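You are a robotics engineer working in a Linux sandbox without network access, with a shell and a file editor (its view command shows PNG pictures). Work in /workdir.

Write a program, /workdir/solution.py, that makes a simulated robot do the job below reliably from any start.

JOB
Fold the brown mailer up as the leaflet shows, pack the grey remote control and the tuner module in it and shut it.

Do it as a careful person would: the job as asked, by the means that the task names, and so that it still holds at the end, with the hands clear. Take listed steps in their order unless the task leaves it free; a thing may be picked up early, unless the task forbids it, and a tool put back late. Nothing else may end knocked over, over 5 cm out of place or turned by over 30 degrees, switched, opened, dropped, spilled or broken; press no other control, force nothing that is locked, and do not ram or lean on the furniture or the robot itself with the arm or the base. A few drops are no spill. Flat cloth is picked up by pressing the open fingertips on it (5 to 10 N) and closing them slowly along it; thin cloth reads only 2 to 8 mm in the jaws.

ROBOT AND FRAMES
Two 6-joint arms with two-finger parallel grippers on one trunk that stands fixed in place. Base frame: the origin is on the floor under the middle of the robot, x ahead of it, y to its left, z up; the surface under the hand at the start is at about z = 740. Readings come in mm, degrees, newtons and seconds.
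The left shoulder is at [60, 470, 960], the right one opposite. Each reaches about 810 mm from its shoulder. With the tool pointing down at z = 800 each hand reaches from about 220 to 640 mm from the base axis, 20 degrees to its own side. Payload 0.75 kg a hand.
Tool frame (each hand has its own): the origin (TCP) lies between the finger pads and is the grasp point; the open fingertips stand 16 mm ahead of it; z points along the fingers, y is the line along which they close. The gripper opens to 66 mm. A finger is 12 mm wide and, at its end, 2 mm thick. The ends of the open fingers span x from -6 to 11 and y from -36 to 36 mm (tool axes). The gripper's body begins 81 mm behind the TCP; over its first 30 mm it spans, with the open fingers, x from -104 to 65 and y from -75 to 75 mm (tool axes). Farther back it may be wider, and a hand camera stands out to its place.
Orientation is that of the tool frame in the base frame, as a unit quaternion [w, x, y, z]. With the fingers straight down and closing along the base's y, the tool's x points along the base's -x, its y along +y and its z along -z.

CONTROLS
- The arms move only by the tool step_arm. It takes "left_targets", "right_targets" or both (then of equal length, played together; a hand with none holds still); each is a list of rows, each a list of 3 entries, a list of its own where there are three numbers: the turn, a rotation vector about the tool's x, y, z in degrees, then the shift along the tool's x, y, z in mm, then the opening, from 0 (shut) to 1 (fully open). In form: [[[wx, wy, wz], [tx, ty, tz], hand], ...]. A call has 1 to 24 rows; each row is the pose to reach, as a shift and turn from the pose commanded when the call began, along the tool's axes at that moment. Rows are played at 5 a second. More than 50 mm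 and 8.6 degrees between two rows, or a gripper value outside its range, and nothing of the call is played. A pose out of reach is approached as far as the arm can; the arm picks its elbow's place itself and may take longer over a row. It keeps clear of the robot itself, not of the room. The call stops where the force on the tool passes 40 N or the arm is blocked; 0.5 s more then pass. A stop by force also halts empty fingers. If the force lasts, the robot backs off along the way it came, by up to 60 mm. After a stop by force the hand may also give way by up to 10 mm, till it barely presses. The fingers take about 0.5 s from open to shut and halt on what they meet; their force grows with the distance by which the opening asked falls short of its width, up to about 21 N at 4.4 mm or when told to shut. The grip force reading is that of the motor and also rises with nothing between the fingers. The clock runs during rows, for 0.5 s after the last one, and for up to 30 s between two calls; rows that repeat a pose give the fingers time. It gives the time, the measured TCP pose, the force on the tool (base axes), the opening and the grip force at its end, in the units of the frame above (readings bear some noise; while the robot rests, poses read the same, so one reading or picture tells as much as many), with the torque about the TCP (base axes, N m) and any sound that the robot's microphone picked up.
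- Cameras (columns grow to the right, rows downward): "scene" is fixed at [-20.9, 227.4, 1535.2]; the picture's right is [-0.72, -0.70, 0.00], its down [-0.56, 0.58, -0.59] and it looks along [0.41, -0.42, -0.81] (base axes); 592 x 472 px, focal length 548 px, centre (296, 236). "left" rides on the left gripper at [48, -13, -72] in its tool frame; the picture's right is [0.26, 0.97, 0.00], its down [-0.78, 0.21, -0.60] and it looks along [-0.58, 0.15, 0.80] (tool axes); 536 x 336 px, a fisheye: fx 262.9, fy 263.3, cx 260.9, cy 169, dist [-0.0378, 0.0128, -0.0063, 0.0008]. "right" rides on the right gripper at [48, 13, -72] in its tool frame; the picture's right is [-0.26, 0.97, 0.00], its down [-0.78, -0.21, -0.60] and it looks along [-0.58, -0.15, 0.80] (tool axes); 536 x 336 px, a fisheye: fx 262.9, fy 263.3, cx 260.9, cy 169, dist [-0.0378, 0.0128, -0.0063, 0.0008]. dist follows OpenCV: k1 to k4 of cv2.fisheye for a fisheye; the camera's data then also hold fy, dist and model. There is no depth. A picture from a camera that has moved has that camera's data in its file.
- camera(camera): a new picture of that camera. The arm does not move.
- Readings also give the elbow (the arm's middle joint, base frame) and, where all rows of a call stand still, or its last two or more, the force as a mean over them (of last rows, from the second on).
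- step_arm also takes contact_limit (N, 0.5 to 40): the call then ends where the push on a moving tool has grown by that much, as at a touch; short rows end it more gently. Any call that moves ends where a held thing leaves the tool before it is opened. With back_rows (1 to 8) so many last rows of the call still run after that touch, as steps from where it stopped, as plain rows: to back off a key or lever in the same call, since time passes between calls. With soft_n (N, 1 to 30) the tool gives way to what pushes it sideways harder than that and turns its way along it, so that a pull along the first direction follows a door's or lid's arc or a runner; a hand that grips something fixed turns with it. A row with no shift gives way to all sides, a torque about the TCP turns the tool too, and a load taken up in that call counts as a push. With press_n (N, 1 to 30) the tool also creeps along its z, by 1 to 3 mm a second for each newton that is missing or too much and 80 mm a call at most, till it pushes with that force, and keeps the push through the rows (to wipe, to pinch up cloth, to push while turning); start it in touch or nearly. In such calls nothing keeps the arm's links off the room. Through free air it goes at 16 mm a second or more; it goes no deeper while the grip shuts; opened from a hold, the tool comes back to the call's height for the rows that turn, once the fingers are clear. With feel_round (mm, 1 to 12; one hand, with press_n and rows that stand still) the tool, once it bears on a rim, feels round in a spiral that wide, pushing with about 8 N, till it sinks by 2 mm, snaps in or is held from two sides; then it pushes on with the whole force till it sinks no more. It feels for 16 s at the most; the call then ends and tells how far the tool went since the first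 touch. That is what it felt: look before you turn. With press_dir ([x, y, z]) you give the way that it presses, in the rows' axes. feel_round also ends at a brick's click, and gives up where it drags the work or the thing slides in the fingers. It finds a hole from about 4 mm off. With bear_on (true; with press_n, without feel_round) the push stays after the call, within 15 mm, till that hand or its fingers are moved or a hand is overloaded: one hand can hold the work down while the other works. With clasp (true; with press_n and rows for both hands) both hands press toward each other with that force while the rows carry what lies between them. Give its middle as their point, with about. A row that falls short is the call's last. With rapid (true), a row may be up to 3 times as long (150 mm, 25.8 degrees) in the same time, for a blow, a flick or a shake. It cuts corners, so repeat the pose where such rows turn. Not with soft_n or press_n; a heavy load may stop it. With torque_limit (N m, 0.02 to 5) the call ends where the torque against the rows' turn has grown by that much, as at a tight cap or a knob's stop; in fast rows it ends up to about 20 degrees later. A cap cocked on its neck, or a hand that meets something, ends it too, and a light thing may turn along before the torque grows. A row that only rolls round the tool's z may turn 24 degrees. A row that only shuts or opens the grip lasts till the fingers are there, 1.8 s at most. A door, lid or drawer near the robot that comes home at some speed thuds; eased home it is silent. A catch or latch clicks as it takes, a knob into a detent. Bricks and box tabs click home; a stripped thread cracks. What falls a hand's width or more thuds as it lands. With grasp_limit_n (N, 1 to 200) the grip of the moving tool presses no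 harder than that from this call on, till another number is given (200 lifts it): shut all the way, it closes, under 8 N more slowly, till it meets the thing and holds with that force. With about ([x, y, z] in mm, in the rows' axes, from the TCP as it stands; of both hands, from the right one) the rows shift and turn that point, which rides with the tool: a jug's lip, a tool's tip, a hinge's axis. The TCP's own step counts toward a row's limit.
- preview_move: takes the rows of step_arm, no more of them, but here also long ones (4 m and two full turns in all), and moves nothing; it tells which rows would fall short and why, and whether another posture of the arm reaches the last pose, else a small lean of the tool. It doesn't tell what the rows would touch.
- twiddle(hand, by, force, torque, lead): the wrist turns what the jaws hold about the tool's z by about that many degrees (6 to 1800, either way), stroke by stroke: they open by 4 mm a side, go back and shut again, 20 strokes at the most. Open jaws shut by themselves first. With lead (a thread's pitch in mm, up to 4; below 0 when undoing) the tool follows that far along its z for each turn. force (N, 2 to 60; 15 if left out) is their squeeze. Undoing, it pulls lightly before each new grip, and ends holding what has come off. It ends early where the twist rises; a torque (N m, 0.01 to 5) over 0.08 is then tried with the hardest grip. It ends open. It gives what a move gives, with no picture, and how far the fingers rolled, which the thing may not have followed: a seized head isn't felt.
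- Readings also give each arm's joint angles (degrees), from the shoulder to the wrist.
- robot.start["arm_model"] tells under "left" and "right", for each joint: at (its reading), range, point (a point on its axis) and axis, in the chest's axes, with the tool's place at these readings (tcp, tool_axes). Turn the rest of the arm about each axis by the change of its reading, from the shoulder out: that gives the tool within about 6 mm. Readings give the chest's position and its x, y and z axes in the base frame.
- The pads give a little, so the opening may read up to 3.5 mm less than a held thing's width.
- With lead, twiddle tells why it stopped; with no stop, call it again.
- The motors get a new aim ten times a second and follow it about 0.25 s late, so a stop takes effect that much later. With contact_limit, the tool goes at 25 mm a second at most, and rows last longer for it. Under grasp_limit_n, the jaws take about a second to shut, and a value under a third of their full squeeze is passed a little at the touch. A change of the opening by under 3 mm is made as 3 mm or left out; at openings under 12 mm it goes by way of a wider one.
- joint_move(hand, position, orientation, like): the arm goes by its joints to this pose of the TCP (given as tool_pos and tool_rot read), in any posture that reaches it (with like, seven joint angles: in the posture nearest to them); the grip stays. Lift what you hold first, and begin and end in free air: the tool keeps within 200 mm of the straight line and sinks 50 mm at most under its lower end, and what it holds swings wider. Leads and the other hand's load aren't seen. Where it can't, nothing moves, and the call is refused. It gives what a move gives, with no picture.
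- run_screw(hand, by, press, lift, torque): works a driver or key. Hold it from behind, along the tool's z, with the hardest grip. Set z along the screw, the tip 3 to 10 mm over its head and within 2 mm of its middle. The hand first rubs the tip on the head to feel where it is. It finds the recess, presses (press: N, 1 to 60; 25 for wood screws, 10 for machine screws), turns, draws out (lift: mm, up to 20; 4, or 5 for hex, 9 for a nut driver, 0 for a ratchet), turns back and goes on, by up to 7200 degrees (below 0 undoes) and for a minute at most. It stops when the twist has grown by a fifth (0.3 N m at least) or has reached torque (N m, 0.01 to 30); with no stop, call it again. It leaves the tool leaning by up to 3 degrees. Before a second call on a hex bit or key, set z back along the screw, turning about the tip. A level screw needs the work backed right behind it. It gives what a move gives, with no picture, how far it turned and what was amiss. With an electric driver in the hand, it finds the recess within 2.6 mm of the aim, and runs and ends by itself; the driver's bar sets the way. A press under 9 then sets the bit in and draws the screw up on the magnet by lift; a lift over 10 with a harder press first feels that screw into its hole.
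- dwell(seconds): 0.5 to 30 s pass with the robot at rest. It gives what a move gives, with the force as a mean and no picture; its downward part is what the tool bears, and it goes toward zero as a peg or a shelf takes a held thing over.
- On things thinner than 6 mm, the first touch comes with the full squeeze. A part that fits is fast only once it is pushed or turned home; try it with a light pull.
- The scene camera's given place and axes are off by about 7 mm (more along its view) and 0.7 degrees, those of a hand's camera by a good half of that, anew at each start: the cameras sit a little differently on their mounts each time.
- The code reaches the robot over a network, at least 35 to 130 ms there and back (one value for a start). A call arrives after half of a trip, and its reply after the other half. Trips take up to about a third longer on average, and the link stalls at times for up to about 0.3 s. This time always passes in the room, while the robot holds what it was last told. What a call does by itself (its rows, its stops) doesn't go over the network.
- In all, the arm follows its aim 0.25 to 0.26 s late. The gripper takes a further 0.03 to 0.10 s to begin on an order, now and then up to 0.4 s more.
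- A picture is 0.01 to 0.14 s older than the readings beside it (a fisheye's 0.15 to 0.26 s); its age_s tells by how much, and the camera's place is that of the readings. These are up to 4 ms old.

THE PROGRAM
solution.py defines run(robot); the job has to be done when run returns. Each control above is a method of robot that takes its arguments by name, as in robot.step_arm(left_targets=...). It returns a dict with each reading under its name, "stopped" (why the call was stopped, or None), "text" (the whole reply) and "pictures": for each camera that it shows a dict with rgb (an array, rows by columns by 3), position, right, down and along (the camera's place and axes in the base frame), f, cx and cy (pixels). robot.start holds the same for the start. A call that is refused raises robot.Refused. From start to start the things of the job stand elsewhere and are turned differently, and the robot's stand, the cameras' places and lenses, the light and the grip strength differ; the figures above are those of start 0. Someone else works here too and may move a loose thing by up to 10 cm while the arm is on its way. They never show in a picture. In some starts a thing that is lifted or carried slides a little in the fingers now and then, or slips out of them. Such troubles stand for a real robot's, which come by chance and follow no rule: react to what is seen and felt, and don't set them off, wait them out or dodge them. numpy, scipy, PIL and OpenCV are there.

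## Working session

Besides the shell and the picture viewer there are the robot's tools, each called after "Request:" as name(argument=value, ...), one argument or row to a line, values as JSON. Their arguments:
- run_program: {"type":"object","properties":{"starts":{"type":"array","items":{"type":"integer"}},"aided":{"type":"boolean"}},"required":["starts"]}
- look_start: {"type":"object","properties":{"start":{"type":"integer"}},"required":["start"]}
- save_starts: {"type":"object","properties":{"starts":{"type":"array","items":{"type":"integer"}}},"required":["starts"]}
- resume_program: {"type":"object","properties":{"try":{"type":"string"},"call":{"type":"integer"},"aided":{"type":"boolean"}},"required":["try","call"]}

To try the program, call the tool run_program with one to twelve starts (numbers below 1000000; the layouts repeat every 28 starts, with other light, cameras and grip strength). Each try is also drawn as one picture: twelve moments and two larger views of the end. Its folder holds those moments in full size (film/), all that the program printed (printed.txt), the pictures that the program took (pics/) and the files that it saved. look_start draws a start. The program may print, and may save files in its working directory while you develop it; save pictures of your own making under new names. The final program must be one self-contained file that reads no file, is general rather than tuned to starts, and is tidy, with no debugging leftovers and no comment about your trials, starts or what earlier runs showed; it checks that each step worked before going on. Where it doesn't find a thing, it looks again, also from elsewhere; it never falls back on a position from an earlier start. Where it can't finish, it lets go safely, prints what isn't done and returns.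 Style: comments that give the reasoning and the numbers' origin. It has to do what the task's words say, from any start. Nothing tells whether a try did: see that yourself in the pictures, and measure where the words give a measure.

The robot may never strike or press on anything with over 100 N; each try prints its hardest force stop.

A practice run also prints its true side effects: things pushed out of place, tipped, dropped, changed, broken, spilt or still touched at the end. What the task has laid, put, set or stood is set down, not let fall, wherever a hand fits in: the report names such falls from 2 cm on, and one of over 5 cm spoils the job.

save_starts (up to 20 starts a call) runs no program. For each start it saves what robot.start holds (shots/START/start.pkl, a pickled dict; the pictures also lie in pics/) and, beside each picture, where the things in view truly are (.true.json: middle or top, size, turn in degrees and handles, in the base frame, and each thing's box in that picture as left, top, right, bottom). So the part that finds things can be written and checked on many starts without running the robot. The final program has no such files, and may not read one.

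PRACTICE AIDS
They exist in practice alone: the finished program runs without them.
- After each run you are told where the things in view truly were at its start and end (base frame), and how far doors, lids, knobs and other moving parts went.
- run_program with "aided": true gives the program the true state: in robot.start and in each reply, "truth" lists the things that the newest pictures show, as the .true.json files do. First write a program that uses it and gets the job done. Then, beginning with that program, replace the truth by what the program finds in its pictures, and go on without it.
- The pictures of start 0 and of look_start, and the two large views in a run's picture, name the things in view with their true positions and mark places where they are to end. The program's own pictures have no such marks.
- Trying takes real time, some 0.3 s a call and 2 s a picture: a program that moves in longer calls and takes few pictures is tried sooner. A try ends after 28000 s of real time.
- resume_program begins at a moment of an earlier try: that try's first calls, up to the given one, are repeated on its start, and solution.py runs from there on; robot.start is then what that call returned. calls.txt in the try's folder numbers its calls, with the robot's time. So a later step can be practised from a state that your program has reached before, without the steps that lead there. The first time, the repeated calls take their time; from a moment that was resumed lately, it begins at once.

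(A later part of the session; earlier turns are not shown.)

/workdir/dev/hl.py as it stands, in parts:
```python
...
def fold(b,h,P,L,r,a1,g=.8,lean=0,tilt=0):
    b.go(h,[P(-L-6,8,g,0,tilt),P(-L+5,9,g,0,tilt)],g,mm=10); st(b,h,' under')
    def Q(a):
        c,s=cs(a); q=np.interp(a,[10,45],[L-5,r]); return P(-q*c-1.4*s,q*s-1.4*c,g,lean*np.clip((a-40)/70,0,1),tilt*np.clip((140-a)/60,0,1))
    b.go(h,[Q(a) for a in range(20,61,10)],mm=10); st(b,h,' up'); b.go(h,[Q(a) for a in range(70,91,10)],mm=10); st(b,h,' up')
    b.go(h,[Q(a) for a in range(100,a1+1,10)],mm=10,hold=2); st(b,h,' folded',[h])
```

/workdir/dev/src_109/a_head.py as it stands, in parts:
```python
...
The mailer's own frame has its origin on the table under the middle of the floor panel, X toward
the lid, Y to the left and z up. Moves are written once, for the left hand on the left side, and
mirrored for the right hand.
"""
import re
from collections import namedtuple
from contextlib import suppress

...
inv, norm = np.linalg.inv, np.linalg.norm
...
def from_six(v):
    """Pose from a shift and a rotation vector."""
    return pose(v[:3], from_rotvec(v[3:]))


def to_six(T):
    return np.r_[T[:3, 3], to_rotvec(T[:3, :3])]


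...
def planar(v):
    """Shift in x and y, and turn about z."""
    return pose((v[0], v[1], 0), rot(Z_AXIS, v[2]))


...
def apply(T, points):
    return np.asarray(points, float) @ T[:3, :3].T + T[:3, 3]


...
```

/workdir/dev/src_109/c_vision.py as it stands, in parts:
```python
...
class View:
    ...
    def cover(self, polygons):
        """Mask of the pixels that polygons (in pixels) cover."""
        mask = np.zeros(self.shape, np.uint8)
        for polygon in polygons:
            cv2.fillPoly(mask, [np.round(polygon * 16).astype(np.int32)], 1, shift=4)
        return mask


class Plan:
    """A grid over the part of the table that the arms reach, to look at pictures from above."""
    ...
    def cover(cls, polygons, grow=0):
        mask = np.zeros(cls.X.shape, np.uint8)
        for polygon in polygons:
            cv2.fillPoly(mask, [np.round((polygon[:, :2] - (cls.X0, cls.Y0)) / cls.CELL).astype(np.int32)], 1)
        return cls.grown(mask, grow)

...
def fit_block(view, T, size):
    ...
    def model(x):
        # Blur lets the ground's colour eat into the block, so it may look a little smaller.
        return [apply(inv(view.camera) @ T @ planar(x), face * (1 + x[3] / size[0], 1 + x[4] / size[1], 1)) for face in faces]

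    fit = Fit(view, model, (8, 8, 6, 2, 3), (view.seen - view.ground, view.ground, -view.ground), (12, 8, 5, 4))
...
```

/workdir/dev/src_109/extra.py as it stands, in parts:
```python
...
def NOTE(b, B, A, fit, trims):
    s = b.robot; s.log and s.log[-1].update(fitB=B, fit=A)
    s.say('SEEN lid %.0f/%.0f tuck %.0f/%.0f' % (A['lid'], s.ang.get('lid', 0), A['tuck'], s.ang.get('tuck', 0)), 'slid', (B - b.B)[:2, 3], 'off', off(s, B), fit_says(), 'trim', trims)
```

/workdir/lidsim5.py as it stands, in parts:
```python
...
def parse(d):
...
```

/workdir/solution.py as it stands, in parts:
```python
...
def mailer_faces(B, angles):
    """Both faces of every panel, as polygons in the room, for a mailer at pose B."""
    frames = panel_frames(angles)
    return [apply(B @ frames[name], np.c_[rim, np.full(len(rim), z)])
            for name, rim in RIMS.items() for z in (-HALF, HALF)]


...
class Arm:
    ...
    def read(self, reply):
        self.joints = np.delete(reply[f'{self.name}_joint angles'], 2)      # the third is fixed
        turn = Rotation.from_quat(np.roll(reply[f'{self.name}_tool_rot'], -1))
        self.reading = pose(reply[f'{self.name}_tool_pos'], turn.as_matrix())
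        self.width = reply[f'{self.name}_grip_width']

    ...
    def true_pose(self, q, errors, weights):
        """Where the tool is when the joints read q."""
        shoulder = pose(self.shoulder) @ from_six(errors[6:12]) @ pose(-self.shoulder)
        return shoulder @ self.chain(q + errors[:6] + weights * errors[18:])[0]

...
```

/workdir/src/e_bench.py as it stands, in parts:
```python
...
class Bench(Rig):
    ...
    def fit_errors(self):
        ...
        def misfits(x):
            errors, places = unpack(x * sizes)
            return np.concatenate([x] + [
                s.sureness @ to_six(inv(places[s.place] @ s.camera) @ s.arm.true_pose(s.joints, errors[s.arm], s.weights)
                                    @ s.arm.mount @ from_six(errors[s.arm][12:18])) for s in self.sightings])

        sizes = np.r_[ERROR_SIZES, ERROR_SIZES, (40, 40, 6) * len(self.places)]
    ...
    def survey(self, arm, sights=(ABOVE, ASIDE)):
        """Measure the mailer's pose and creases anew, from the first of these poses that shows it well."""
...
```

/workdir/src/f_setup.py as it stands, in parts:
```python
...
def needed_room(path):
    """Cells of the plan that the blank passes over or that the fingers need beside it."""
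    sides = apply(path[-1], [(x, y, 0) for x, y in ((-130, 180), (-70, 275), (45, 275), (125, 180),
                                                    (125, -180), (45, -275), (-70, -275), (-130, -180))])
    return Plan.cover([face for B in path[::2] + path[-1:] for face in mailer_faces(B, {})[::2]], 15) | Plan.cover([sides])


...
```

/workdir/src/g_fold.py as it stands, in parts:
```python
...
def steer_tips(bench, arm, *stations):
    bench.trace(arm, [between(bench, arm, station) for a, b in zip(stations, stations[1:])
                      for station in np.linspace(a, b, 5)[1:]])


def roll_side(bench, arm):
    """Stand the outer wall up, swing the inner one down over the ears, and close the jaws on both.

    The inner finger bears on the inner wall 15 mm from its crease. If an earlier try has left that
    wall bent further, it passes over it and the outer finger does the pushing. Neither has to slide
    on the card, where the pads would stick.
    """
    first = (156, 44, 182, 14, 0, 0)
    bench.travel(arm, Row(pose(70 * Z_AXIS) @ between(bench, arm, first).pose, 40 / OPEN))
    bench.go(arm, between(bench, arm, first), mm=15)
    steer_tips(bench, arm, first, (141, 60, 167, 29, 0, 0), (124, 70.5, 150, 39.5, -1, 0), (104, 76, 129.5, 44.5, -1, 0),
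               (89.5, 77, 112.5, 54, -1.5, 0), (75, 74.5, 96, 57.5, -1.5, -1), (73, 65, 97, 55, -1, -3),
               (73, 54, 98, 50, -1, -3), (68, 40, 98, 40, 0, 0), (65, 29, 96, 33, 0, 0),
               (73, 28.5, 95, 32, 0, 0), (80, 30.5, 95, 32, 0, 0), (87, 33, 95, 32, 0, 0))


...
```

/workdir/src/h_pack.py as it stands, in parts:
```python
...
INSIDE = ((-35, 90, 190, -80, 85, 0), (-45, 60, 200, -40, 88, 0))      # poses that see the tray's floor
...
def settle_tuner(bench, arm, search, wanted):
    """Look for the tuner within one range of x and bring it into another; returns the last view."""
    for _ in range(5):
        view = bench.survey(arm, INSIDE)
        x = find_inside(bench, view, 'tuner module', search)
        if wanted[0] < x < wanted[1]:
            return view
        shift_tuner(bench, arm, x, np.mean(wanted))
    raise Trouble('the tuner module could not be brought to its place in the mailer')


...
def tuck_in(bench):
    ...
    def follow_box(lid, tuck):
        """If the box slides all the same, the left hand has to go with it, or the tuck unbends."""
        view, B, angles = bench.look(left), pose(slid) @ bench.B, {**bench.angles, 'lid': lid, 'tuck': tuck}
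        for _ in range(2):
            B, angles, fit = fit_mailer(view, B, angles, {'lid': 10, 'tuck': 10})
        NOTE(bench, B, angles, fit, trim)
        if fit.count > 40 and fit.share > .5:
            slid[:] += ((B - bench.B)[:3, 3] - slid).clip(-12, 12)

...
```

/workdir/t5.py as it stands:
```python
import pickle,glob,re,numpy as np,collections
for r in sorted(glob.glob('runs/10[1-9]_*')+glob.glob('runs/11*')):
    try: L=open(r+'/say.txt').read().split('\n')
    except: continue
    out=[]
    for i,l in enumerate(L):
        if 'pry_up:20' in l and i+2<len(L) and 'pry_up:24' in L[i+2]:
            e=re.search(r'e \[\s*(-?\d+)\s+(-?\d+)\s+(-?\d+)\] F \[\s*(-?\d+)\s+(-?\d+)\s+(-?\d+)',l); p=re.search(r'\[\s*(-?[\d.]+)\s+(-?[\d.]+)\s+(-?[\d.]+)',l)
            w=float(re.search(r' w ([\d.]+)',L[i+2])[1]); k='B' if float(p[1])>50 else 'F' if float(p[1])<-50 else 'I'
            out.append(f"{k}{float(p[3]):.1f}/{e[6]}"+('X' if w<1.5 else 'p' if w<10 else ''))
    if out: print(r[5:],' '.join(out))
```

Request:
run_program(
  starts=[38,51,53,54,55,43],
  aided=true,
)

```text
start 38: the program ran to its end; ended at 1000 s after 473 calls; force stops 0; side effects: none; picture: runs/111_start38/film.png
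truly, at the start (base frame, mm): brown mailer middle [372.0, -4.0, 741.0], turned -90.0 degrees; grey remote control middle [371.0, -353.0, 749.0], turned 87.0 degrees; brown mailer inside top [376.0, -3.0, 743.0], turned -90.0 degrees; tuner module middle [395.0, 300.0, 748.0], turned 51.0 degrees; brown mailer left outer wall middle [371.0, 120.0, 741.0], turned to -0.0 degrees (shut 90.0, open 0.0); brown mailer left wall top middle [370.0, 154.0, 741.0], turned to 0.0 degrees (shut 90.0, open 0.0); brown mailer left front ear middle [285.0, 111.0, 741.0], turned to -0.0 degrees (shut 90.0, open 0.0); brown mailer left inner wall middle [370.0, 188.0, 741.0], turned to 0.0 degrees (shut 90.0, open 0.0); brown mailer left back ear middle [456.0, 112.0, 741.0], turned to 0.0 degrees (shut 90.0, open 0.0); brown mailer front wall middle [285.0, -4.0, 741.0], turned to 0.0 degrees (shut 90.0, open 0.0); brown mailer right front ear middle [287.0, -119.0, 741.0], turned to -0.0 degrees (shut 90.0, open 0.0); brown mailer back wall middle [459.0, -3.0, 741.0], turned to -0.0 degrees (shut 90.0, open 0.0); brown mailer right outer wall middle [372.0, -128.0, 741.0], turned to -0.0 degrees (shut 90.0, open 0.0); lens brush middle [325.0, 377.0, 789.0], turned -90.0 degrees; brown mailer right wall top middle [373.0, -161.0, 741.0], turned to 0.0 degrees (shut 90.0, open 0.0); brown mailer left lid wing middle [544.0, 102.0, 741.0], turned to 0.0 degrees (shut 90.0, open 0.0)
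truly, at the end (base frame, mm): brown mailer middle [361.0, -7.0, 741.0], turned -91.0 degrees; grey remote control middle [392.0, 0.0, 752.0], turned 179.0 degrees; brown mailer inside top [365.0, -8.0, 743.0], turned -91.0 degrees; tuner module middle [334.0, 1.0, 751.0], turned -1.0 degrees; lens brush middle [325.0, 377.0, 789.0], turned -90.0 degrees; air blower middle [400.0, 377.0, 796.0], turned -90.0 degrees; swab tube middle [475.0, 377.0, 785.0], turned -90.0 degrees; brown mailer right wall top middle [359.0, -98.0, 802.0], turned to 92.2 degrees (shut 90.0, open 0.0); screen cleaner middle [550.0, 377.0, 792.0], turned -90.0 degrees; brown mailer left wall top middle [363.0, 83.0, 803.0], turned to 89.5 degrees (shut 90.0, open 0.0); brown mailer right outer wall middle [359.0, -101.0, 772.0], turned to 89.6 degrees (shut 90.0, open 0.0); brown mailer right inner wall middle [359.0, -94.0, 772.0], turned to 87.1 degrees (shut 90.0, open 0.0); brown mailer right lid wing middle [360.0, -88.0, 778.0], turned to 93.1 degrees (shut 90.0, open 0.0); brown mailer left outer wall middle [363.0, 86.0, 772.0], turned to 89.5 degrees (shut 90.0, open 0.0); brown mailer left inner wall middle [363.0, 79.0, 773.0], turned to 89.8 degrees (shut 90.0, open 0.0); brown mailer left lid wing middle [364.0, 73.0, 778.0], turned to 93.2 degrees (shut 90.0, open 0.0)
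truly, parts that move: brown mailer left outer wall turns from 90 (shut) to 0 (open) degrees: -0 at the start, -0.1 to 90.4 on the way, 89.5 at the end; brown mailer left wall top turns from 90 (shut) to 0 (open) degrees: 0 at the start, -0.3 to 92.3 on the way, 89.5 at the end; brown mailer left front ear turns from 90 (shut) to 0 (open) degrees: -0 at the start, -0 to 160.2 on the way, 89.5 at the end; brown mailer left inner wall turns from 90 (shut) to 0 (open) degrees: 0 at the start, 0 to 104.9 on the way, 89.8 at the end; brown mailer left back ear turns from 90 (shut) to 0 (open) degrees: 0 at the start, 0 to 157.2 on the way, 89.5 at the end; brown mailer front wall turns from 90 (shut) to 0 (open) degrees: 0 at the start, 0 to 92 on the way, 89.3 at the end; brown mailer right front ear turns from 90 (shut) to 0 (open) degrees: -0 at the start, -0.1 to 159.2 on the way, 89.5 at the end; brown mailer back wall turns from 90 (shut) to 0 (open) degrees: -0 at the start, -0 to 91.3 on the way, 91 at the end
ok

start 51: the program ran to its end; ended at 1146 s after 540 calls; force stops 0; side effects: none; picture: runs/111_start51/film.png
truly, at the start (base frame, mm): brown mailer middle [363.0, 8.0, 741.0], turned -93.0 degrees; grey remote control middle [320.0, -305.0, 749.0], turned 74.0 degrees; brown mailer inside top [367.0, 8.0, 743.0], turned -93.0 degrees; tuner module middle [341.0, 328.0, 748.0], turned 125.0 degrees; brown mailer right outer wall middle [356.0, -115.0, 741.0], turned to -0.0 degrees (shut 90.0, open 0.0); brown mailer right wall top middle [354.0, -149.0, 741.0], turned to 0.0 degrees (shut 90.0, open 0.0); brown mailer right inner wall middle [352.0, -182.0, 741.0], turned to 0.0 degrees (shut 90.0, open 0.0); brown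 mailer right front ear middle [271.0, -102.0, 742.0], turned to -0.0 degrees (shut 90.0, open 0.0); brown mailer right back ear middle [442.0, -111.0, 741.0], turned to 0.0 degrees (shut 90.0, open 0.0); brown mailer front wall middle [277.0, 13.0, 742.0], turned to 0.0 degrees (shut 90.0, open 0.0); brown mailer back wall middle [450.0, 4.0, 741.0], turned to 0.0 degrees (shut 90.0, open 0.0); brown mailer left front ear middle [284.0, 128.0, 742.0], turned to -0.0 degrees (shut 90.0, open 0.0); brown mailer left outer wall middle [370.0, 132.0, 742.0], turned to -0.0 degrees (shut 90.0, open 0.0); brown mailer left wall top middle [372.0, 166.0, 742.0], turned to -0.0 degrees (shut 90.0, open 0.0); brown mailer right lid wing middle [530.0, -106.0, 742.0], turned to 0.0 degrees (shut 90.0, open 0.0); brown mailer left inner wall middle [374.0, 199.0, 742.0], turned to -0.0 degrees (shut 90.0, open 0.0)
truly, at the end (base frame, mm): brown mailer middle [359.0, -4.0, 741.0], turned -91.0 degrees; grey remote control middle [389.0, 2.0, 752.0], turned 180.0 degrees; brown mailer inside top [363.0, -4.0, 743.0], turned -91.0 degrees; tuner module middle [332.0, -8.0, 751.0], turned 179.0 degrees; lens brush middle [325.0, 477.0, 789.0], turned -90.0 degrees; air blower middle [400.0, 477.0, 796.0], turned -90.0 degrees; swab tube middle [475.0, 477.0, 785.0], turned -90.0 degrees; brown mailer right wall top middle [358.0, -94.0, 803.0], turned to 87.8 degrees (shut 90.0, open 0.0); brown mailer left wall top middle [360.0, 86.0, 802.0], turned to 93.7 degrees (shut 90.0, open 0.0); brown mailer right outer wall middle [358.0, -98.0, 772.0], turned to 89.5 degrees (shut 90.0, open 0.0); brown mailer right inner wall middle [358.0, -90.0, 773.0], turned to 91.5 degrees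 (shut 90.0, open 0.0); brown mailer right lid wing middle [359.0, -86.0, 778.0], turned to 91.3 degrees (shut 90.0, open 0.0); brown mailer left outer wall middle [360.0, 89.0, 772.0], turned to 89.6 degrees (shut 90.0, open 0.0); brown mailer left inner wall middle [360.0, 82.0, 772.0], turned to 85.6 degrees (shut 90.0, open 0.0); brown mailer left lid wing middle [361.0, 77.0, 778.0], turned to 92.2 degrees (shut 90.0, open 0.0); screen cleaner middle [550.0, 477.0, 792.0], turned -90.0 degrees
truly, parts that move: brown mailer right outer wall turns from 90 (shut) to 0 (open) degrees: -0 at the start, -0.1 to 90.4 on the way, 89.5 at the end; brown mailer right wall top turns from 90 (shut) to 0 (open) degrees: 0 at the start, -0.4 to 91.4 on the way, 87.8 at the end; brown mailer right inner wall turns from 90 (shut) to 0 (open) degrees: 0 at the start, -0.6 to 112.1 on the way, 91.5 at the end; brown mailer right front ear turns from 90 (shut) to 0 (open) degrees: -0 at the start, -0 to 156.3 on the way, 89.5 at the end; brown mailer right back ear turns from 90 (shut) to 0 (open) degrees: 0 at the start, 0 to 156.5 on the way, 89.5 at the end; brown mailer front wall turns from 90 (shut) to 0 (open) degrees: 0 at the start, 0 to 92.1 on the way, 89.2 at the end; brown mailer back wall turns from 90 (shut) to 0 (open) degrees: 0 at the start, 0 to 91.3 on the way, 91.2 at the end; brown mailer left front ear turns from 90 (shut) to 0 (open) degrees: -0 at the start, -0 to 157.9 on the way, 89.5 at the end
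ok

start 53: the program ran to its end; ended at 1057 s after 508 calls; force stops 0; side effects: none; picture: runs/111_start53/film.png
truly, at the start (base frame, mm): brown mailer middle [335.0, -102.0, 741.0], turned -50.0 degrees; grey remote control middle [503.0, -306.0, 749.0], turned 152.0 degrees; brown mailer inside top [338.0, -99.0, 743.0], turned -50.0 degrees; tuner module middle [361.0, 227.0, 748.0], turned 34.0 degrees; brown mailer right front ear middle [342.0, -245.0, 741.0], turned to -0.0 degrees (shut 90.0, open 0.0); brown mailer right outer wall middle [414.0, -197.0, 741.0], turned to -0.0 degrees (shut 90.0, open 0.0); brown mailer left back ear middle [328.0, 41.0, 741.0], turned to 0.0 degrees (shut 90.0, open 0.0); brown mailer right wall top middle [435.0, -223.0, 741.0], turned to 0.0 degrees (shut 90.0, open 0.0); brown mailer left lid wing middle [402.0, 89.0, 741.0], turned to 0.0 degrees (shut 90.0, open 0.0); brown mailer right inner wall middle [456.0, -249.0, 741.0], turned to 0.0 degrees (shut 90.0, open 0.0); brown mailer front wall middle [268.0, -157.0, 741.0], turned to 0.0 degrees (shut 90.0, open 0.0); brown mailer back wall middle [402.0, -46.0, 741.0], turned to -0.0 degrees (shut 90.0, open 0.0); brown mailer left outer wall middle [256.0, -6.0, 741.0], turned to -0.0 degrees (shut 90.0, open 0.0); brown mailer lid middle [468.0, 8.0, 741.0], turned to -0.0 degrees (shut 90.0, open 0.0); brown mailer left wall top middle [234.0, 20.0, 741.0], turned to 0.0 degrees (shut 90.0, open 0.0); brown mailer right back ear middle [474.0, -136.0, 741.0], turned to 0.0 degrees (shut 90.0, open 0.0)
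truly, at the end (base frame, mm): brown mailer middle [364.0, -5.0, 741.0], turned -91.0 degrees; grey remote control middle [394.0, 1.0, 752.0], turned -2.0 degrees; tuner module middle [334.0, -11.0, 751.0], turned 178.0 degrees; lens brush middle [325.0, 377.0, 789.0], turned -90.0 degrees; air blower middle [400.0, 377.0, 796.0], turned -90.0 degrees; swab tube middle [475.0, 377.0, 785.0], turned -90.0 degrees; brown mailer right wall top middle [363.0, -95.0, 802.0], turned to 91.0 degrees (shut 90.0, open 0.0); screen cleaner middle [550.0, 377.0, 792.0], turned -90.0 degrees; brown mailer left wall top middle [365.0, 85.0, 802.0], turned to 91.0 degrees (shut 90.0, open 0.0); brown mailer right outer wall middle [363.0, -99.0, 772.0], turned to 89.5 degrees (shut 90.0, open 0.0); brown mailer right inner wall middle [363.0, -92.0, 772.0], turned to 88.3 degrees (shut 90.0, open 0.0); brown mailer right lid wing middle [364.0, -87.0, 778.0], turned to 91.3 degrees (shut 90.0, open 0.0); brown mailer left outer wall middle [365.0, 88.0, 772.0], turned to 89.5 degrees (shut 90.0, open 0.0); brown mailer left inner wall middle [365.0, 81.0, 772.0], turned to 88.3 degrees (shut 90.0, open 0.0); brown mailer left lid wing middle [366.0, 76.0, 778.0], turned to 92.1 degrees (shut 90.0, open 0.0); caddy middle [430.0, 533.0, 754.0], turned -90.0 degrees
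truly, parts that move: brown mailer right front ear turns from 90 (shut) to 0 (open) degrees: -0 at the start, -0 to 161.3 on the way, 89.5 at the end; brown mailer right outer wall turns from 90 (shut) to 0 (open) degrees: -0 at the start, -0.3 to 90.4 on the way, 89.5 at the end; brown mailer left back ear turns from 90 (shut) to 0 (open) degrees: 0 at the start, 0 to 157.7 on the way, 89.5 at the end; brown mailer right wall top turns from 90 (shut) to 0 (open) degrees: 0 at the start, 0 to 94.5 on the way, 91 at the end; brown mailer left lid wing turns from 90 (shut) to 0 (open) degrees: 0 at the start, 0 to 172 on the way, 92.1 at the end; brown mailer right inner wall turns from 90 (shut) to 0 (open) degrees: 0 at the start, 0 to 104.1 on the way, 88.3 at the end; brown mailer front wall turns from 90 (shut) to 0 (open) degrees: 0 at the start, 0 to 92 on the way, 89.3 at the end; brown mailer back wall turns from 90 (shut) to 0 (open) degrees: -0 at the start, -0 to 91.3 on the way, 91 at the end
ok

start 54: the program ran to its end; ended at 1171 s after 566 calls; force stops 0; side effects: none; picture: runs/111_start54/film.png
truly, at the start (base frame, mm): brown mailer middle [353.0, 32.0, 741.0], turned -97.0 degrees; grey remote control middle [506.0, -212.0, 749.0], turned 44.0 degrees; brown mailer inside top [357.0, 32.0, 743.0], turned -97.0 degrees; tuner module middle [545.0, 253.0, 748.0], turned 46.0 degrees; brown mailer right inner wall middle [329.0, -157.0, 741.0], turned to 0.0 degrees (shut 90.0, open 0.0); brown mailer right wall top middle [333.0, -124.0, 741.0], turned to 0.0 degrees (shut 90.0, open 0.0); brown mailer right outer wall middle [337.0, -91.0, 741.0], turned to -0.0 degrees (shut 90.0, open 0.0); brown mailer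 right back ear middle [423.0, -93.0, 741.0], turned to 0.0 degrees (shut 90.0, open 0.0); brown mailer right lid wing middle [511.0, -93.0, 741.0], turned to 0.0 degrees (shut 90.0, open 0.0); brown mailer right front ear middle [253.0, -71.0, 741.0], turned to -0.0 degrees (shut 90.0, open 0.0); brown mailer back wall middle [439.0, 21.0, 741.0], turned to -0.0 degrees (shut 90.0, open 0.0); brown mailer left inner wall middle [377.0, 222.0, 741.0], turned to 0.0 degrees (shut 90.0, open 0.0); brown mailer left wall top middle [372.0, 189.0, 741.0], turned to 0.0 degrees (shut 90.0, open 0.0); brown mailer left outer wall middle [368.0, 155.0, 741.0], turned to -0.0 degrees (shut 90.0, open 0.0); brown mailer lid middle [524.0, 10.0, 741.0], turned to -0.0 degrees (shut 90.0, open 0.0); brown mailer left front ear middle [282.0, 157.0, 741.0], turned to -0.0 degrees (shut 90.0, open 0.0)
truly, at the end (base frame, mm): brown mailer middle [358.0, -6.0, 741.0], turned -91.0 degrees; grey remote control middle [390.0, -3.0, 752.0], turned -179.0 degrees; tuner module middle [330.0, 2.0, 751.0], turned -1.0 degrees; lens brush middle [325.0, 477.0, 789.0], turned -90.0 degrees; air blower middle [400.0, 477.0, 796.0], turned -90.0 degrees; swab tube middle [475.0, 477.0, 785.0], turned -90.0 degrees; brown mailer right wall top middle [357.0, -97.0, 803.0], turned to 86.6 degrees (shut 90.0, open 0.0); brown mailer left wall top middle [359.0, 84.0, 802.0], turned to 94.1 degrees (shut 90.0, open 0.0); brown mailer right outer wall middle [357.0, -100.0, 772.0], turned to 89.6 degrees (shut 90.0, open 0.0); brown mailer right inner wall middle [357.0, -93.0, 773.0], turned to 92.7 degrees (shut 90.0, open 0.0); brown mailer right lid wing middle [358.0, -88.0, 778.0],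 turned to 91.5 degrees (shut 90.0, open 0.0); brown mailer left outer wall middle [359.0, 87.0, 772.0], turned to 89.6 degrees (shut 90.0, open 0.0); screen cleaner middle [550.0, 477.0, 792.0], turned -90.0 degrees; brown mailer left inner wall middle [359.0, 80.0, 772.0], turned to 85.2 degrees (shut 90.0, open 0.0); brown mailer left lid wing middle [360.0, 75.0, 778.0], turned to 92.8 degrees (shut 90.0, open 0.0); brown mailer lid middle [358.0, -6.0, 800.0], turned to 91.4 degrees (shut 90.0, open 0.0)
truly, parts that move: brown mailer right inner wall turns from 90 (shut) to 0 (open) degrees: 0 at the start, 0 to 110.4 on the way, 92.7 at the end; brown mailer right wall top turns from 90 (shut) to 0 (open) degrees: 0 at the start, 0 to 93.2 on the way, 86.6 at the end; brown mailer right outer wall turns from 90 (shut) to 0 (open) degrees: -0 at the start, -0.5 to 90.4 on the way, 89.6 at the end; brown mailer right back ear turns from 90 (shut) to 0 (open) degrees: 0 at the start, 0 to 154.8 on the way, 89.5 at the end; brown mailer right lid wing turns from 90 (shut) to 0 (open) degrees: 0 at the start, -1.4 to 172 on the way, 91.5 at the end; brown mailer right front ear turns from 90 (shut) to 0 (open) degrees: -0 at the start, -0 to 157.1 on the way, 89.5 at the end; brown mailer back wall turns from 90 (shut) to 0 (open) degrees: -0 at the start, -0 to 91.3 on the way, 91 at the end; brown mailer left inner wall turns from 90 (shut) to 0 (open) degrees: 0 at the start, 0 to 107.3 on the way, 85.2 at the end
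2028', 'play:678', 'after_stop:705'] Slipped('stopped in row 6 (left hand): the held thing left the tool; the commanded pose is now the measured one')
ok

start 55: the program ran to its end; ended at 1097 s after 498 calls; force stops 0; side effects: none; picture: runs/111_start55/film.png
truly, at the start (base frame, mm): brown mailer middle [352.0, -115.0, 741.0], turned -65.0 degrees; grey remote control middle [347.0, -419.0, 749.0], turned -129.0 degrees; brown mailer inside top [355.0, -113.0, 743.0], turned -65.0 degrees; tuner module middle [386.0, 183.0, 748.0], turned -13.0 degrees; brown mailer left back ear middle [380.0, 26.0, 741.0], turned to 0.0 degrees (shut 90.0, open 0.0); brown mailer left outer wall middle [298.0, -3.0, 741.0], turned to -0.0 degrees (shut 90.0, open 0.0); brown mailer left wall top middle [284.0, 27.0, 741.0], turned to 0.0 degrees (shut 90.0, open 0.0); brown mailer left inner wall middle [270.0, 58.0, 741.0], turned to 0.0 degrees (shut 90.0, open 0.0); brown mailer back wall middle [430.0, -78.0, 741.0], turned to -0.0 degrees (shut 90.0, open 0.0); brown mailer left lid wing middle [463.0, 54.0, 741.0], turned to 0.0 degrees (shut 90.0, open 0.0); brown mailer right front ear middle [324.0, -256.0, 741.0], turned to -0.0 degrees (shut 90.0, open 0.0); brown mailer left front ear middle [225.0, -48.0, 741.0], turned to -0.0 degrees (shut 90.0, open 0.0); brown mailer right wall top middle [420.0, -258.0, 741.0], turned to 0.0 degrees (shut 90.0, open 0.0); brown mailer right outer wall middle [405.0, -227.0, 741.0], turned to -0.0 degrees (shut 90.0, open 0.0); brown mailer right inner wall middle [434.0, -288.0, 741.0], turned to 0.0 degrees (shut 90.0, open 0.0); brown mailer lid middle [507.0, -41.0, 741.0], turned to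 -0.0 degrees (shut 90.0, open 0.0)
truly, at the end (base frame, mm): brown mailer middle [353.0, -43.0, 741.0], turned -89.0 degrees; grey remote control middle [384.0, -36.0, 752.0], turned 179.0 degrees; tuner module middle [325.0, -37.0, 751.0], turned 0.0 degrees; lens brush middle [325.0, 327.0, 789.0], turned -90.0 degrees; swab tube middle [475.0, 327.0, 785.0], turned -90.0 degrees; brown mailer right wall top middle [355.0, -134.0, 802.0], turned to 90.7 degrees (shut 90.0, open 0.0); brown mailer right outer wall middle [355.0, -137.0, 772.0], turned to 89.5 degrees (shut 90.0, open 0.0); brown mailer right lid wing middle [355.0, -125.0, 778.0], turned to 91.6 degrees (shut 90.0, open 0.0); brown mailer right inner wall middle [355.0, -130.0, 772.0], turned to 88.6 degrees (shut 90.0, open 0.0); screen cleaner middle [550.0, 327.0, 792.0], turned -90.0 degrees; caddy middle [430.0, 483.0, 754.0], turned -90.0 degrees; brown mailer lid middle [354.0, -43.0, 800.0], turned to 91.4 degrees (shut 90.0, open 0.0); brown mailer left wall top middle [352.0, 47.0, 802.0], turned to 93.3 degrees (shut 90.0, open 0.0); brown mailer left outer wall middle [352.0, 50.0, 772.0], turned to 89.6 degrees (shut 90.0, open 0.0); brown mailer front wall middle [296.0, -44.0, 772.0], turned to 89.3 degrees (shut 90.0, open 0.0); brown mailer tuck flap middle [299.0, -44.0, 771.0], turned to 88.2 degrees (shut 90.0, open 0.0)
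truly, parts that move: brown mailer left back ear turns from 90 (shut) to 0 (open) degrees: 0 at the start, 0 to 156.6 on the way, 89.5 at the end; brown mailer left outer wall turns from 90 (shut) to 0 (open) degrees: -0 at the start, -0.1 to 90.3 on the way, 89.6 at the end; brown mailer left wall top turns from 90 (shut) to 0 (open) degrees: 0 at the start, 0 to 94.7 on the way, 93.3 at the end; brown mailer left inner wall turns from 90 (shut) to 0 (open) degrees: 0 at the start, 0 to 111.2 on the way, 86 at the end; brown mailer back wall turns from 90 (shut) to 0 (open) degrees: -0 at the start, -0 to 91.3 on the way, 91 at the end; brown mailer left lid wing turns from 90 (shut) to 0 (open) degrees: 0 at the start, 0 to 172 on the way, 91.9 at the end; brown mailer right front ear turns from 90 (shut) to 0 (open) degrees: -0 at the start, -0 to 158.8 on the way, 89.5 at the end; brown mailer left front ear turns from 90 (shut) to 0 (open) degrees: -0 at the start, -0.1 to 158.7 on the way, 89.5 at the end
ok

start 43: the program ran to its end; ended at 1071 s after 491 calls; force stops 0; side effects: none; picture: runs/111_start43/film.png
truly, at the start (base frame, mm): brown mailer middle [327.0, -54.0, 741.0], turned -61.0 degrees; grey remote control middle [447.0, -406.0, 749.0], turned -172.0 degrees; brown mailer inside top [330.0, -52.0, 743.0], turned -61.0 degrees; tuner module middle [463.0, 268.0, 748.0], turned -93.0 degrees; brown mailer right inner wall middle [419.0, -222.0, 741.0], turned to 0.0 degrees (shut 90.0, open 0.0); brown mailer right wall top middle [403.0, -193.0, 741.0], turned to 0.0 degrees (shut 90.0, open 0.0); brown mailer right front ear middle [307.0, -196.0, 741.0], turned to -0.0 degrees (shut 90.0, open 0.0);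 brown mailer right outer wall middle [386.0, -163.0, 741.0], turned to -0.0 degrees (shut 90.0, open 0.0); brown mailer right back ear middle [457.0, -114.0, 741.0], turned to 0.0 degrees (shut 90.0, open 0.0); brown mailer left outer wall middle [267.0, 55.0, 741.0], turned to -0.0 degrees (shut 90.0, open 0.0); brown mailer left wall top middle [251.0, 84.0, 741.0], turned to 0.0 degrees (shut 90.0, open 0.0); brown mailer left inner wall middle [235.0, 113.0, 741.0], turned to 0.0 degrees (shut 90.0, open 0.0); brown mailer left back ear middle [347.0, 88.0, 741.0], turned to 0.0 degrees (shut 90.0, open 0.0); brown mailer front wall middle [251.0, -96.0, 741.0], turned to 0.0 degrees (shut 90.0, open 0.0); brown mailer left front ear middle [196.0, 5.0, 741.0], turned to -0.0 degrees (shut 90.0, open 0.0); brown mailer back wall middle [403.0, -12.0, 741.0], turned to -0.0 degrees (shut 90.0, open 0.0)
truly, at the end (base frame, mm): brown mailer middle [359.0, -7.0, 741.0], turned -92.0 degrees; grey remote control middle [390.0, -2.0, 752.0], turned 177.0 degrees; brown mailer inside top [363.0, -8.0, 743.0], turned -92.0 degrees; tuner module middle [331.0, -15.0, 751.0], turned 178.0 degrees; lens brush middle [325.0, 377.0, 789.0], turned -90.0 degrees; air blower middle [400.0, 377.0, 796.0], turned -90.0 degrees; swab tube middle [475.0, 377.0, 785.0], turned -90.0 degrees; brown mailer right wall top middle [356.0, -98.0, 802.0], turned to 91.0 degrees (shut 90.0, open 0.0); screen cleaner middle [550.0, 377.0, 792.0], turned -90.0 degrees; brown mailer left wall top middle [361.0, 83.0, 802.0], turned to 90.6 degrees (shut 90.0, open 0.0); brown mailer right outer wall middle [356.0, -101.0, 772.0], turned to 89.6 degrees (shut 90.0, open 0.0); brown mailer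 right inner wall middle [356.0, -94.0, 772.0], turned to 88.3 degrees (shut 90.0, open 0.0); brown mailer right lid wing middle [357.0, -89.0, 778.0], turned to 91.3 degrees (shut 90.0, open 0.0); brown mailer left outer wall middle [362.0, 86.0, 772.0], turned to 89.5 degrees (shut 90.0, open 0.0); brown mailer left inner wall middle [361.0, 79.0, 772.0], turned to 88.7 degrees (shut 90.0, open 0.0); brown mailer left lid wing middle [362.0, 74.0, 778.0], turned to 91.9 degrees (shut 90.0, open 0.0)
truly, parts that move: brown mailer right inner wall turns from 90 (shut) to 0 (open) degrees: 0 at the start, -0.1 to 102.6 on the way, 88.3 at the end; brown mailer right wall top turns from 90 (shut) to 0 (open) degrees: 0 at the start, 0 to 94 on the way, 91 at the end; brown mailer right front ear turns from 90 (shut) to 0 (open) degrees: -0 at the start, -0 to 161.2 on the way, 89.5 at the end; brown mailer right outer wall turns from 90 (shut) to 0 (open) degrees: -0 at the start, -0.1 to 90.4 on the way, 89.6 at the end; brown mailer right back ear turns from 90 (shut) to 0 (open) degrees: 0 at the start, 0 to 158 on the way, 89.5 at the end; brown mailer left outer wall turns from 90 (shut) to 0 (open) degrees: -0 at the start, -0 to 90.4 on the way, 89.5 at the end; brown mailer left wall top turns from 90 (shut) to 0 (open) degrees: 0 at the start, 0 to 92.8 on the way, 90.6 at the end; brown mailer left inner wall turns from 90 (shut) to 0 (open) degrees: 0 at the start, 0 to 109.5 on the way, 88.7 at the end
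ok
```

```bash
cd /workdir; cp -r src dev/src_111; python3 t5.py | grep '^111'; grep -E 'TROUB|STOP|REACH' runs/111*/say.txt | cut -c1-150; for r in runs/111*; do echo $r $(grep -c 'crease_top:14' $r/say.txt) $(grep -c 'roll_side:8' $r/say.txt) $(grep -c 'shift_tuner:1[5-6]' $r/say.txt) $(grep -h 'SEEN' $r/say.txt | tail -1| cut -c1-60); done; awk 'length>120{print FILENAME": "FNR": "length}' src/[a-h]*.py; python3 -m pyflakes --version 2>&1 | head -1
```

```text
runs/111_start51/say.txt:#317 STOP stopped in row 24 (right hand): the held thing left the tool; the commanded pose
runs/111_start51/say.txt:#363 STOP stopped in row 18 (left hand): the held thing left the tool; the commanded pose 
runs/111_start54/say.txt:#402 STOP stopped in row 6 (left hand): the held thing left the tool; the commanded pose i
runs/111_start54/say.txt:#403 TROUBLE ['pack_tuner:1695', 'pack:1691', 'put_in:1635', 'carry:1032', 'trace:726', 'play:2028', 'play:678', 'after_stop:
runs/111_start38 0 2 2 #457 SEEN lid 66/62 tuck 124/125 slid [-2.8 -1.7] off [-2.9
runs/111_start43 0 2 8 #475 SEEN lid 63/64 tuck 113/121 slid [-1.6 1.4] off [1.7 5
runs/111_start51 0 2 6 #524 SEEN lid 67/64 tuck 120/123 slid [-1.7 -1.1] off [-1.2
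runs/111_start53 0 2 2 #492 SEEN lid 63/62 tuck 120/124 slid [-2.2 -1.1] off [-5.5
runs/111_start54 0 2 2 #550 SEEN lid 64/64 tuck 120/123 slid [-1.9 -2.1] off [1.3 0
runs/111_start55 0 2 2 #482 SEEN lid 63/61 tuck 127/124 slid [-1.2 -3.8] off [ 4.6
src/c_vision.py: 280: 126
src/e_bench.py: 101: 121
src/extra.py: 4: 184
src/f_setup.py: 153: 123
src/g_fold.py: 311: 121
python3.13: No module named pyflakes
```

View /workdir/runs/111_start55/film.png

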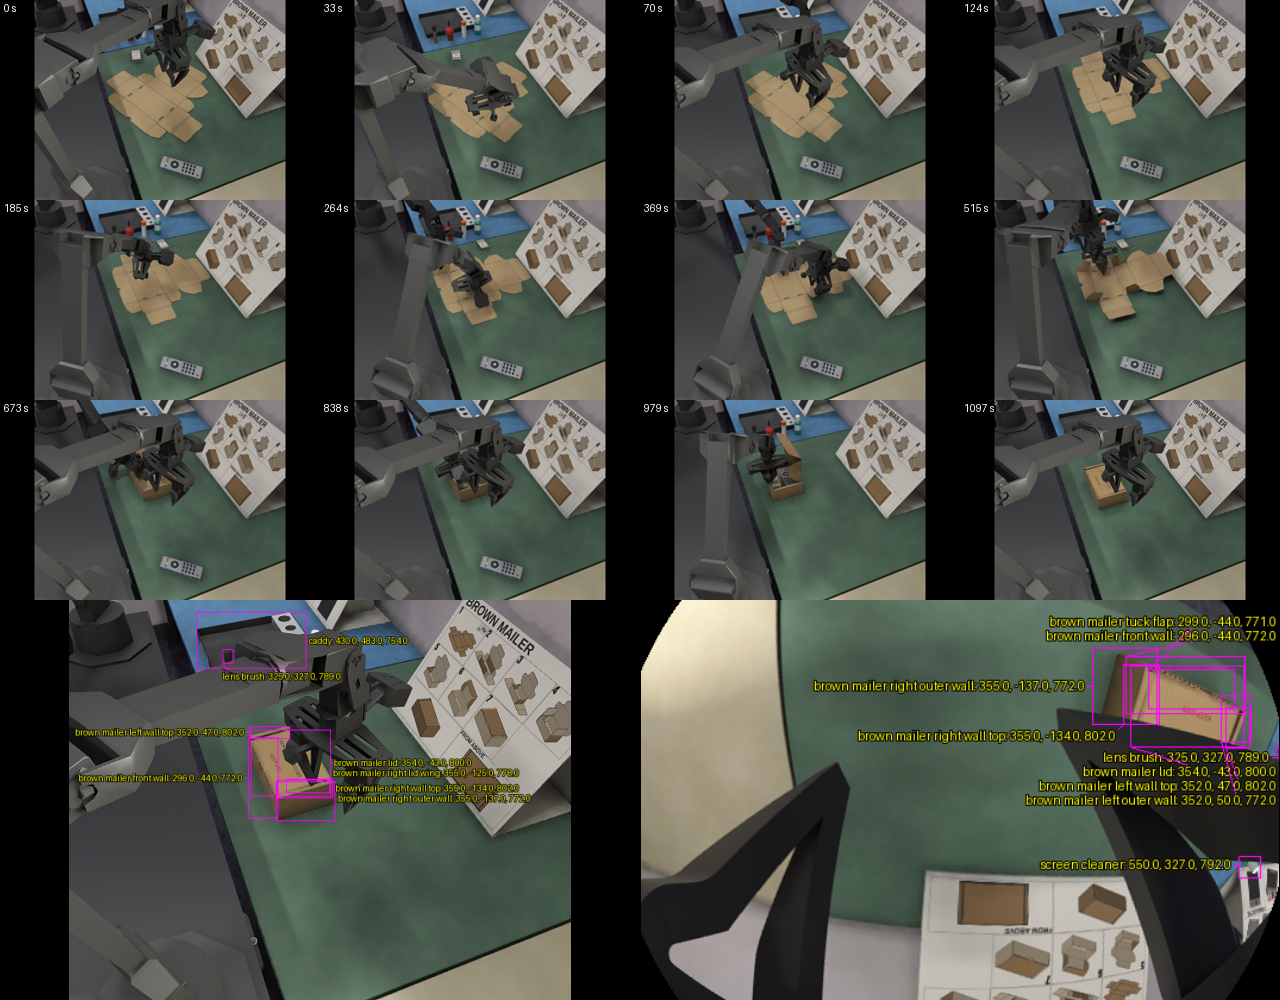

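```bash
cd /workdir; awk '/MARK fold_left/{f=1} /MARK pack_remote/{f=0} f' runs/111_start43/say.txt | grep -E 'BLOCK|shift_tuner:1[6-8]|MARK' | cut -c1-120; echo;  awk '/MARK fold_left/{f=1} /MARK pack_remote/{f=0} f' runs/111_start51/say.txt | grep -E 'BLOCK|shift_tuner:1[6-8]|MARK' | cut -c1-120; for r in runs/111*; do echo $r $(grep 'SURVEY prepare_side' $r/say.txt | grep -oE '[lr](inn|bear|fear|out)=[-0-9/]+'); done
```

```text
#328 MARK fold_left t 734.7 real 400 
#333 BLOCK _fit_block:3 n162 s0.89 e0.18 [459. 271.  87.] off [-4.2  2.6  0.1]
#335 BLOCK _fit_block:3 n173 s0.96 e0.25 [456. 272.  87.] off [-6.9  3.6 -0.2]
#346 BLOCK _fit_block:3 n160 s0.90 e0.26 [391. -12.   1.] off [ 2.9  6.8 -0.3]
#349 . shift_tuner:16 l [26.   3.5 20.3] e [0 2 1] F [-2  4  4] w 0.0 o 2 
#350 . shift_tuner:17 l [-14.8   3.7  19.7] e [2 2 1] F [ 4 -3  2] w 0.0 o 0 
#351 . shift_tuner:18 l [-11.6   3.  125.7] e [ 0  1 -4] F [ 1 -1 -4] w 0.0 o 1 
#353 BLOCK _fit_block:3 n170 s0.94 e0.28 [368. -12.   2.] off [ 1.8  6.6 -0. ]
#356 . shift_tuner:16 l [ 4.6  3.7 20. ] e [2 2 1] F [0 1 3] w 0.0 o 0 
#357 . shift_tuner:17 l [-16.7   3.4  19.8] e [0 1 1] F [ 3 -2  3] w 0.0 o 1 
#358 . shift_tuner:18 l [-11.3   2.8 124.6] e [ 1  1 -5] F [ 1 -1 -6] w 0.0 o 0 
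#360 BLOCK _fit_block:3 n169 s0.94 e0.27 [362. -13.   2.] off [ 2.3  6.9 -0. ]
#363 . shift_tuner:16 l [26.4  2.  15. ] e [3 0 1] F [-3  6  3] w 0.0 o 0 
#364 . shift_tuner:17 l [ 6.5  5.  11. ] e [ 2  3 -3] F [ 3 -3 -2] w 0.0 o 0 
#365 . shift_tuner:18 l [-12.3   2.4 126.3] e [ 0  0 -4] F [ 1 -1 -5] w 0.0 o 0 
#367 BLOCK _fit_block:3 n214 s0.95 e0.15 [344. -12.   3.] off [-1.1  6.8 -0.1]
#368 MARK pack_tuner t 812.4 real 430 
#373 BLOCK _fit_block:3 n333 s0.94 e0.21 [ 452. -405.    9.] off [4.7 0.7 0.6]
#375 BLOCK _fit_block:3 n184 s0.96 e0.16 [ 453. -408.    9.] off [ 5.6 -2.2  0.5]
#386 BLOCK _fit_block:3 n208 s0.91 e0.10 [342.  -9.   1.] off [ 1.3 11.   0.4]
#389 . shift_tuner:16 r [-16.1   2.1  21.1] e [1 0 2] F [0 0 5] w 0.0 o 1 
#390 . shift_tuner:17 r [-1.4  2.7 20.3] e [5 1 2] F [-2  6  5] w 0.0 o 1 
#391 . shift_tuner:18 r [-13.5   1.1 125.5] e [-1 -1 -5] F [ 1 -3 -4] w 0.0 o 0 
#393 BLOCK _fit_block:3 n224 s0.98 e0.14 [345.  -9.   1.] off [ 2.1 10.8  0.4]
#393 BLOCK _fit_block:3 n263 s0.98 e0.19 [403.  -1.  -0.] off [ 2.3  3.2 -0.2]

#383 MARK fold_left t 818.9 real 445 
#388 BLOCK _fit_block:3 n168 s0.90 e0.34 [344. 331. 124.] off [ 2.7  3.1 -0.7]
#390 BLOCK _fit_block:3 n167 s0.94 e0.30 [344. 332. 125.] off [ 3.4  3.6 -0.5]
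#401 BLOCK _fit_block:3 n163 s0.93 e0.25 [394. -12.   1.] off [ 0.   3.2 -0. ]
#404 . shift_tuner:16 l [26.1  2.4 21.1] e [0 0 2] F [-3  6  4] w 0.0 o 1 
#405 . shift_tuner:17 l [-16.7   2.8  20.5] e [0 1 2] F [ 5 -5  2] w 0.0 o 1 
#406 . shift_tuner:18 l [-11.8   4.1 124.7] e [ 0  2 -5] F [ 0  0 -5] w 0.0 o 1 
#408 BLOCK _fit_block:3 n166 s0.94 e0.26 [367. -13.   1.] off [-2.6  3.3  0.1]
#411 . shift_tuner:16 l [ 0.7  2.4 20.6] e [0 0 2] F [-3  5  5] w 0.0 o 0 
#412 . shift_tuner:17 l [-14.1   3.9  20.5] e [3 2 2] F [ 8 -9  3] w 0.0 o 1 
#413 . shift_tuner:18 l [-12.1   2.8 125.7] e [ 0  1 -4] F [ 0 -1 -4] w 0.0 o 0 
#415 BLOCK _fit_block:3 n171 s0.96 e0.17 [360. -11.   1.] off [-2.7  3.9 -0.6]
#418 . shift_tuner:16 l [21.6  1.9 13. ] e [ 1  0 -1] F [-6 10  3] w 0.0 o 1 
#419 . shift_tuner:17 l [ 6.6  4.1 12.1] e [ 2  2 -2] F [ 4 -6 -2] w 0.0 o 0 
#420 . shift_tuner:18 l [-13.2   2.  124.7] e [-1  0 -5] F [ 0  0 -5] w 0.0 o 1 
#422 BLOCK _fit_block:3 n198 s0.96 e0.23 [347. -10.   2.] off [-3.8  2.7 -0.3]
#423 MARK pack_tuner t 896.5 real 479 
#428 BLOCK _fit_block:3 n249 s0.92 e0.48 [ 346. -368.   -1.] off [-2.6  1.1 -0.1]
#430 BLOCK _fit_block:3 n172 s0.89 e0.35 [ 347. -364.   -1.] off [-2.2  4.6 -0.3]
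#442 BLOCK _fit_block:3 n218 s0.96 e0.20 [346.  -6.   1.] off [-2.1  7.9 -0.2]
#442 BLOCK _fit_block:3 n265 s0.99 e0.16 [403.  -1.   2.] off [-1.8 -0.4  0.1]
runs/111_start38 lfear=82/83 lbear=82/83 linn=33/33 rfear=83/82 rbear=82/82 rinn=24/24
runs/111_start43 lfear=82/82 lbear=81/81 linn=31/18 linn=35/18 rfear=83/83 rbear=81/82 rinn=23/22
runs/111_start51 lfear=82/82 lbear=82/82 linn=19/18 rfear=23/6 rbear=1/0 rinn=-1/-1 rfear=81/81 rbear=81/81 rinn=29/28
runs/111_start53 lfear=83/82 lbear=82/81 linn=21/20 rfear=83/83 rbear=82/83 rinn=18/18
runs/111_start54 lfear=81/81 lbear=-0/0 linn=28/30 lbear=82/82 rfear=24/6 rbear=1/0 rinn=36/33 rfear=82/81 rbear=6/6 rbear=80/80
runs/111_start55 lfear=82/82 lbear=6/7 linn=38/37 lbear=81/82 rfear=83/82 rbear=83/82 rinn=25/26
```

```bash
cd /workdir; python3 - <<'E'
def sub(f,a,b):
    s=open('src/'+f).read(); assert s.count(a)==1,(f,a,s.count(a)); open('src/'+f,'w').write(s.replace(a,b))
sub('h_pack.py',"        NOTE(bench, B, angles, fit, trim)\n","")
sub('h_pack.py','''    for _ in range(5):
        view = bench.survey(arm, INSIDE)''','''    for _ in range(7):
        view = bench.survey(arm, INSIDE)''')
sub('c_vision.py','''        return [apply(inv(view.camera) @ T @ planar(x), face * (1 + x[3] / size[0], 1 + x[4] / size[1], 1)) for face in faces]
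''','''        scale = 1 + x[3] / size[0], 1 + x[4] / size[1], 1
        return [apply(inv(view.camera) @ T @ planar(x), face * scale) for face in faces]
''')
sub('e_bench.py','''            return np.concatenate([x] + [
                s.sureness @ to_six(inv(places[s.place] @ s.camera) @ s.arm.true_pose(s.joints, errors[s.arm], s.weights)
                                    @ s.arm.mount @ from_six(errors[s.arm][12:18])) for s in self.sightings])
''','''            parts = [x]
            for s in self.sightings:
                own = errors[s.arm]
                camera = s.arm.true_pose(s.joints, own, s.weights) @ s.arm.mount @ from_six(own[12:18])
                parts.append(s.sureness @ to_six(inv(places[s.place] @ s.camera) @ camera))
            return np.concatenate(parts)
''')
sub('f_setup.py','''    return Plan.cover([face for B in path[::2] + path[-1:] for face in mailer_faces(B, {})[::2]], 15) | Plan.cover([sides])
''','''    swept = [face for B in path[::2] + path[-1:] for face in mailer_faces(B, {})[::2]]
    return Plan.cover(swept, 15) | Plan.cover([sides])
''')
sub('g_fold.py','''    steer_tips(bench, arm, first, (141, 60, 167, 29, 0, 0), (124, 70.5, 150, 39.5, -1, 0), (104, 76, 129.5, 44.5, -1, 0),
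               (89.5, 77, 112.5, 54, -1.5, 0), (75, 74.5, 96, 57.5, -1.5, -1), (73, 65, 97, 55, -1, -3),
               (73, 54, 98, 50, -1, -3), (68, 40, 98, 40, 0, 0), (65, 29, 96, 33, 0, 0),
               (73, 28.5, 95, 32, 0, 0), (80, 30.5, 95, 32, 0, 0), (87, 33, 95, 32, 0, 0))
''','''    # The stations follow the card's folding section: first the outer wall rises, then the inner one
    # comes down, and last the jaws close.
    steer_tips(bench, arm, first, (141, 60, 167, 29, 0, 0), (124, 70.5, 150, 39.5, -1, 0),
               (104, 76, 129.5, 44.5, -1, 0), (89.5, 77, 112.5, 54, -1.5, 0), (75, 74.5, 96, 57.5, -1.5, -1),
               (73, 65, 97, 55, -1, -3), (73, 54, 98, 50, -1, -3), (68, 40, 98, 40, 0, 0), (65, 29, 96, 33, 0, 0),
               (73, 28.5, 95, 32, 0, 0), (80, 30.5, 95, 32, 0, 0), (87, 33, 95, 32, 0, 0))
''')
sub('a_head.py','''the lid, Y to the left and z up. Moves are written once, for the left hand on the left side, and
mirrored for the right hand.
''','''the lid, Y to the left and z up. Moves are written once, for the left hand on the left side, and
mirrored for the right hand.

The arms' readings are degrees off, so both are first calibrated on pictures of the flat blank.
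From then on a model of the mailer is fitted to the hands' pictures before and after each fold.
''')
E
echo 'STRICT = False' > src/extra.py; ./mk.sh final; wc solution.py; awk 'length>120' solution.py; grep -n -i -E 'trial|start [0-9]|starts|NOTE|debug|open\(|print\(|truth|earlier run' solution.py
python3 - <<'E'
import ast,re
s=open('/workdir/solution.py').read(); t=ast.parse(s)
names=[n.name for n in ast.walk(t) if isinstance(n,(ast.FunctionDef,ast.ClassDef))]+[x.id for n in t.body if isinstance(n,ast.Assign) for tt in n.targets for x in ast.walk(tt) if isinstance(x,ast.Name)]
print('unused:',[n for n in set(names) if len(re.findall(r'\b'+n+r'\b',s))<2])
attrs=set(re.findall(r'self\.(\w+)',s)); print([a for a in attrs if len(re.findall(r'\.'+a+r'\b',s))<2 and a not in names])
print(re.findall(r'\n{4,}.*',s)); print(re.findall(r'[^\n]\n\n?(?:def|class|# ----)[^\n]{0,30}',s))
E
./mk.sh; python3 dry2.py prepare_left 376 -10 0 2>&1 | tail -2; ./mk.sh final
```

```text
 1982 12194 91515 solution.py
958:    """Note how far the green mat is free: up to the leaflet's foot, and to a neighbour's place on the left."""
1980:            print(f'Gave up: {why}. Not done: {"; ".join(task for _, task in STEPS[done:])}.')
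1982:    print('The mailer is folded, packed and shut.')
unused: ['run']
[]
[]
['y\n\ndef vec(*values):', 'n\n\ndef ramp(value, zero, one):', 't\n\n# ----------------------------------', 'm\n\ndef slide_path(B, goal, room):']
#295 FAIL ['attempt:1969', '_retreat:2084'] KeyError('strict')
293 calls 708.8 s
```

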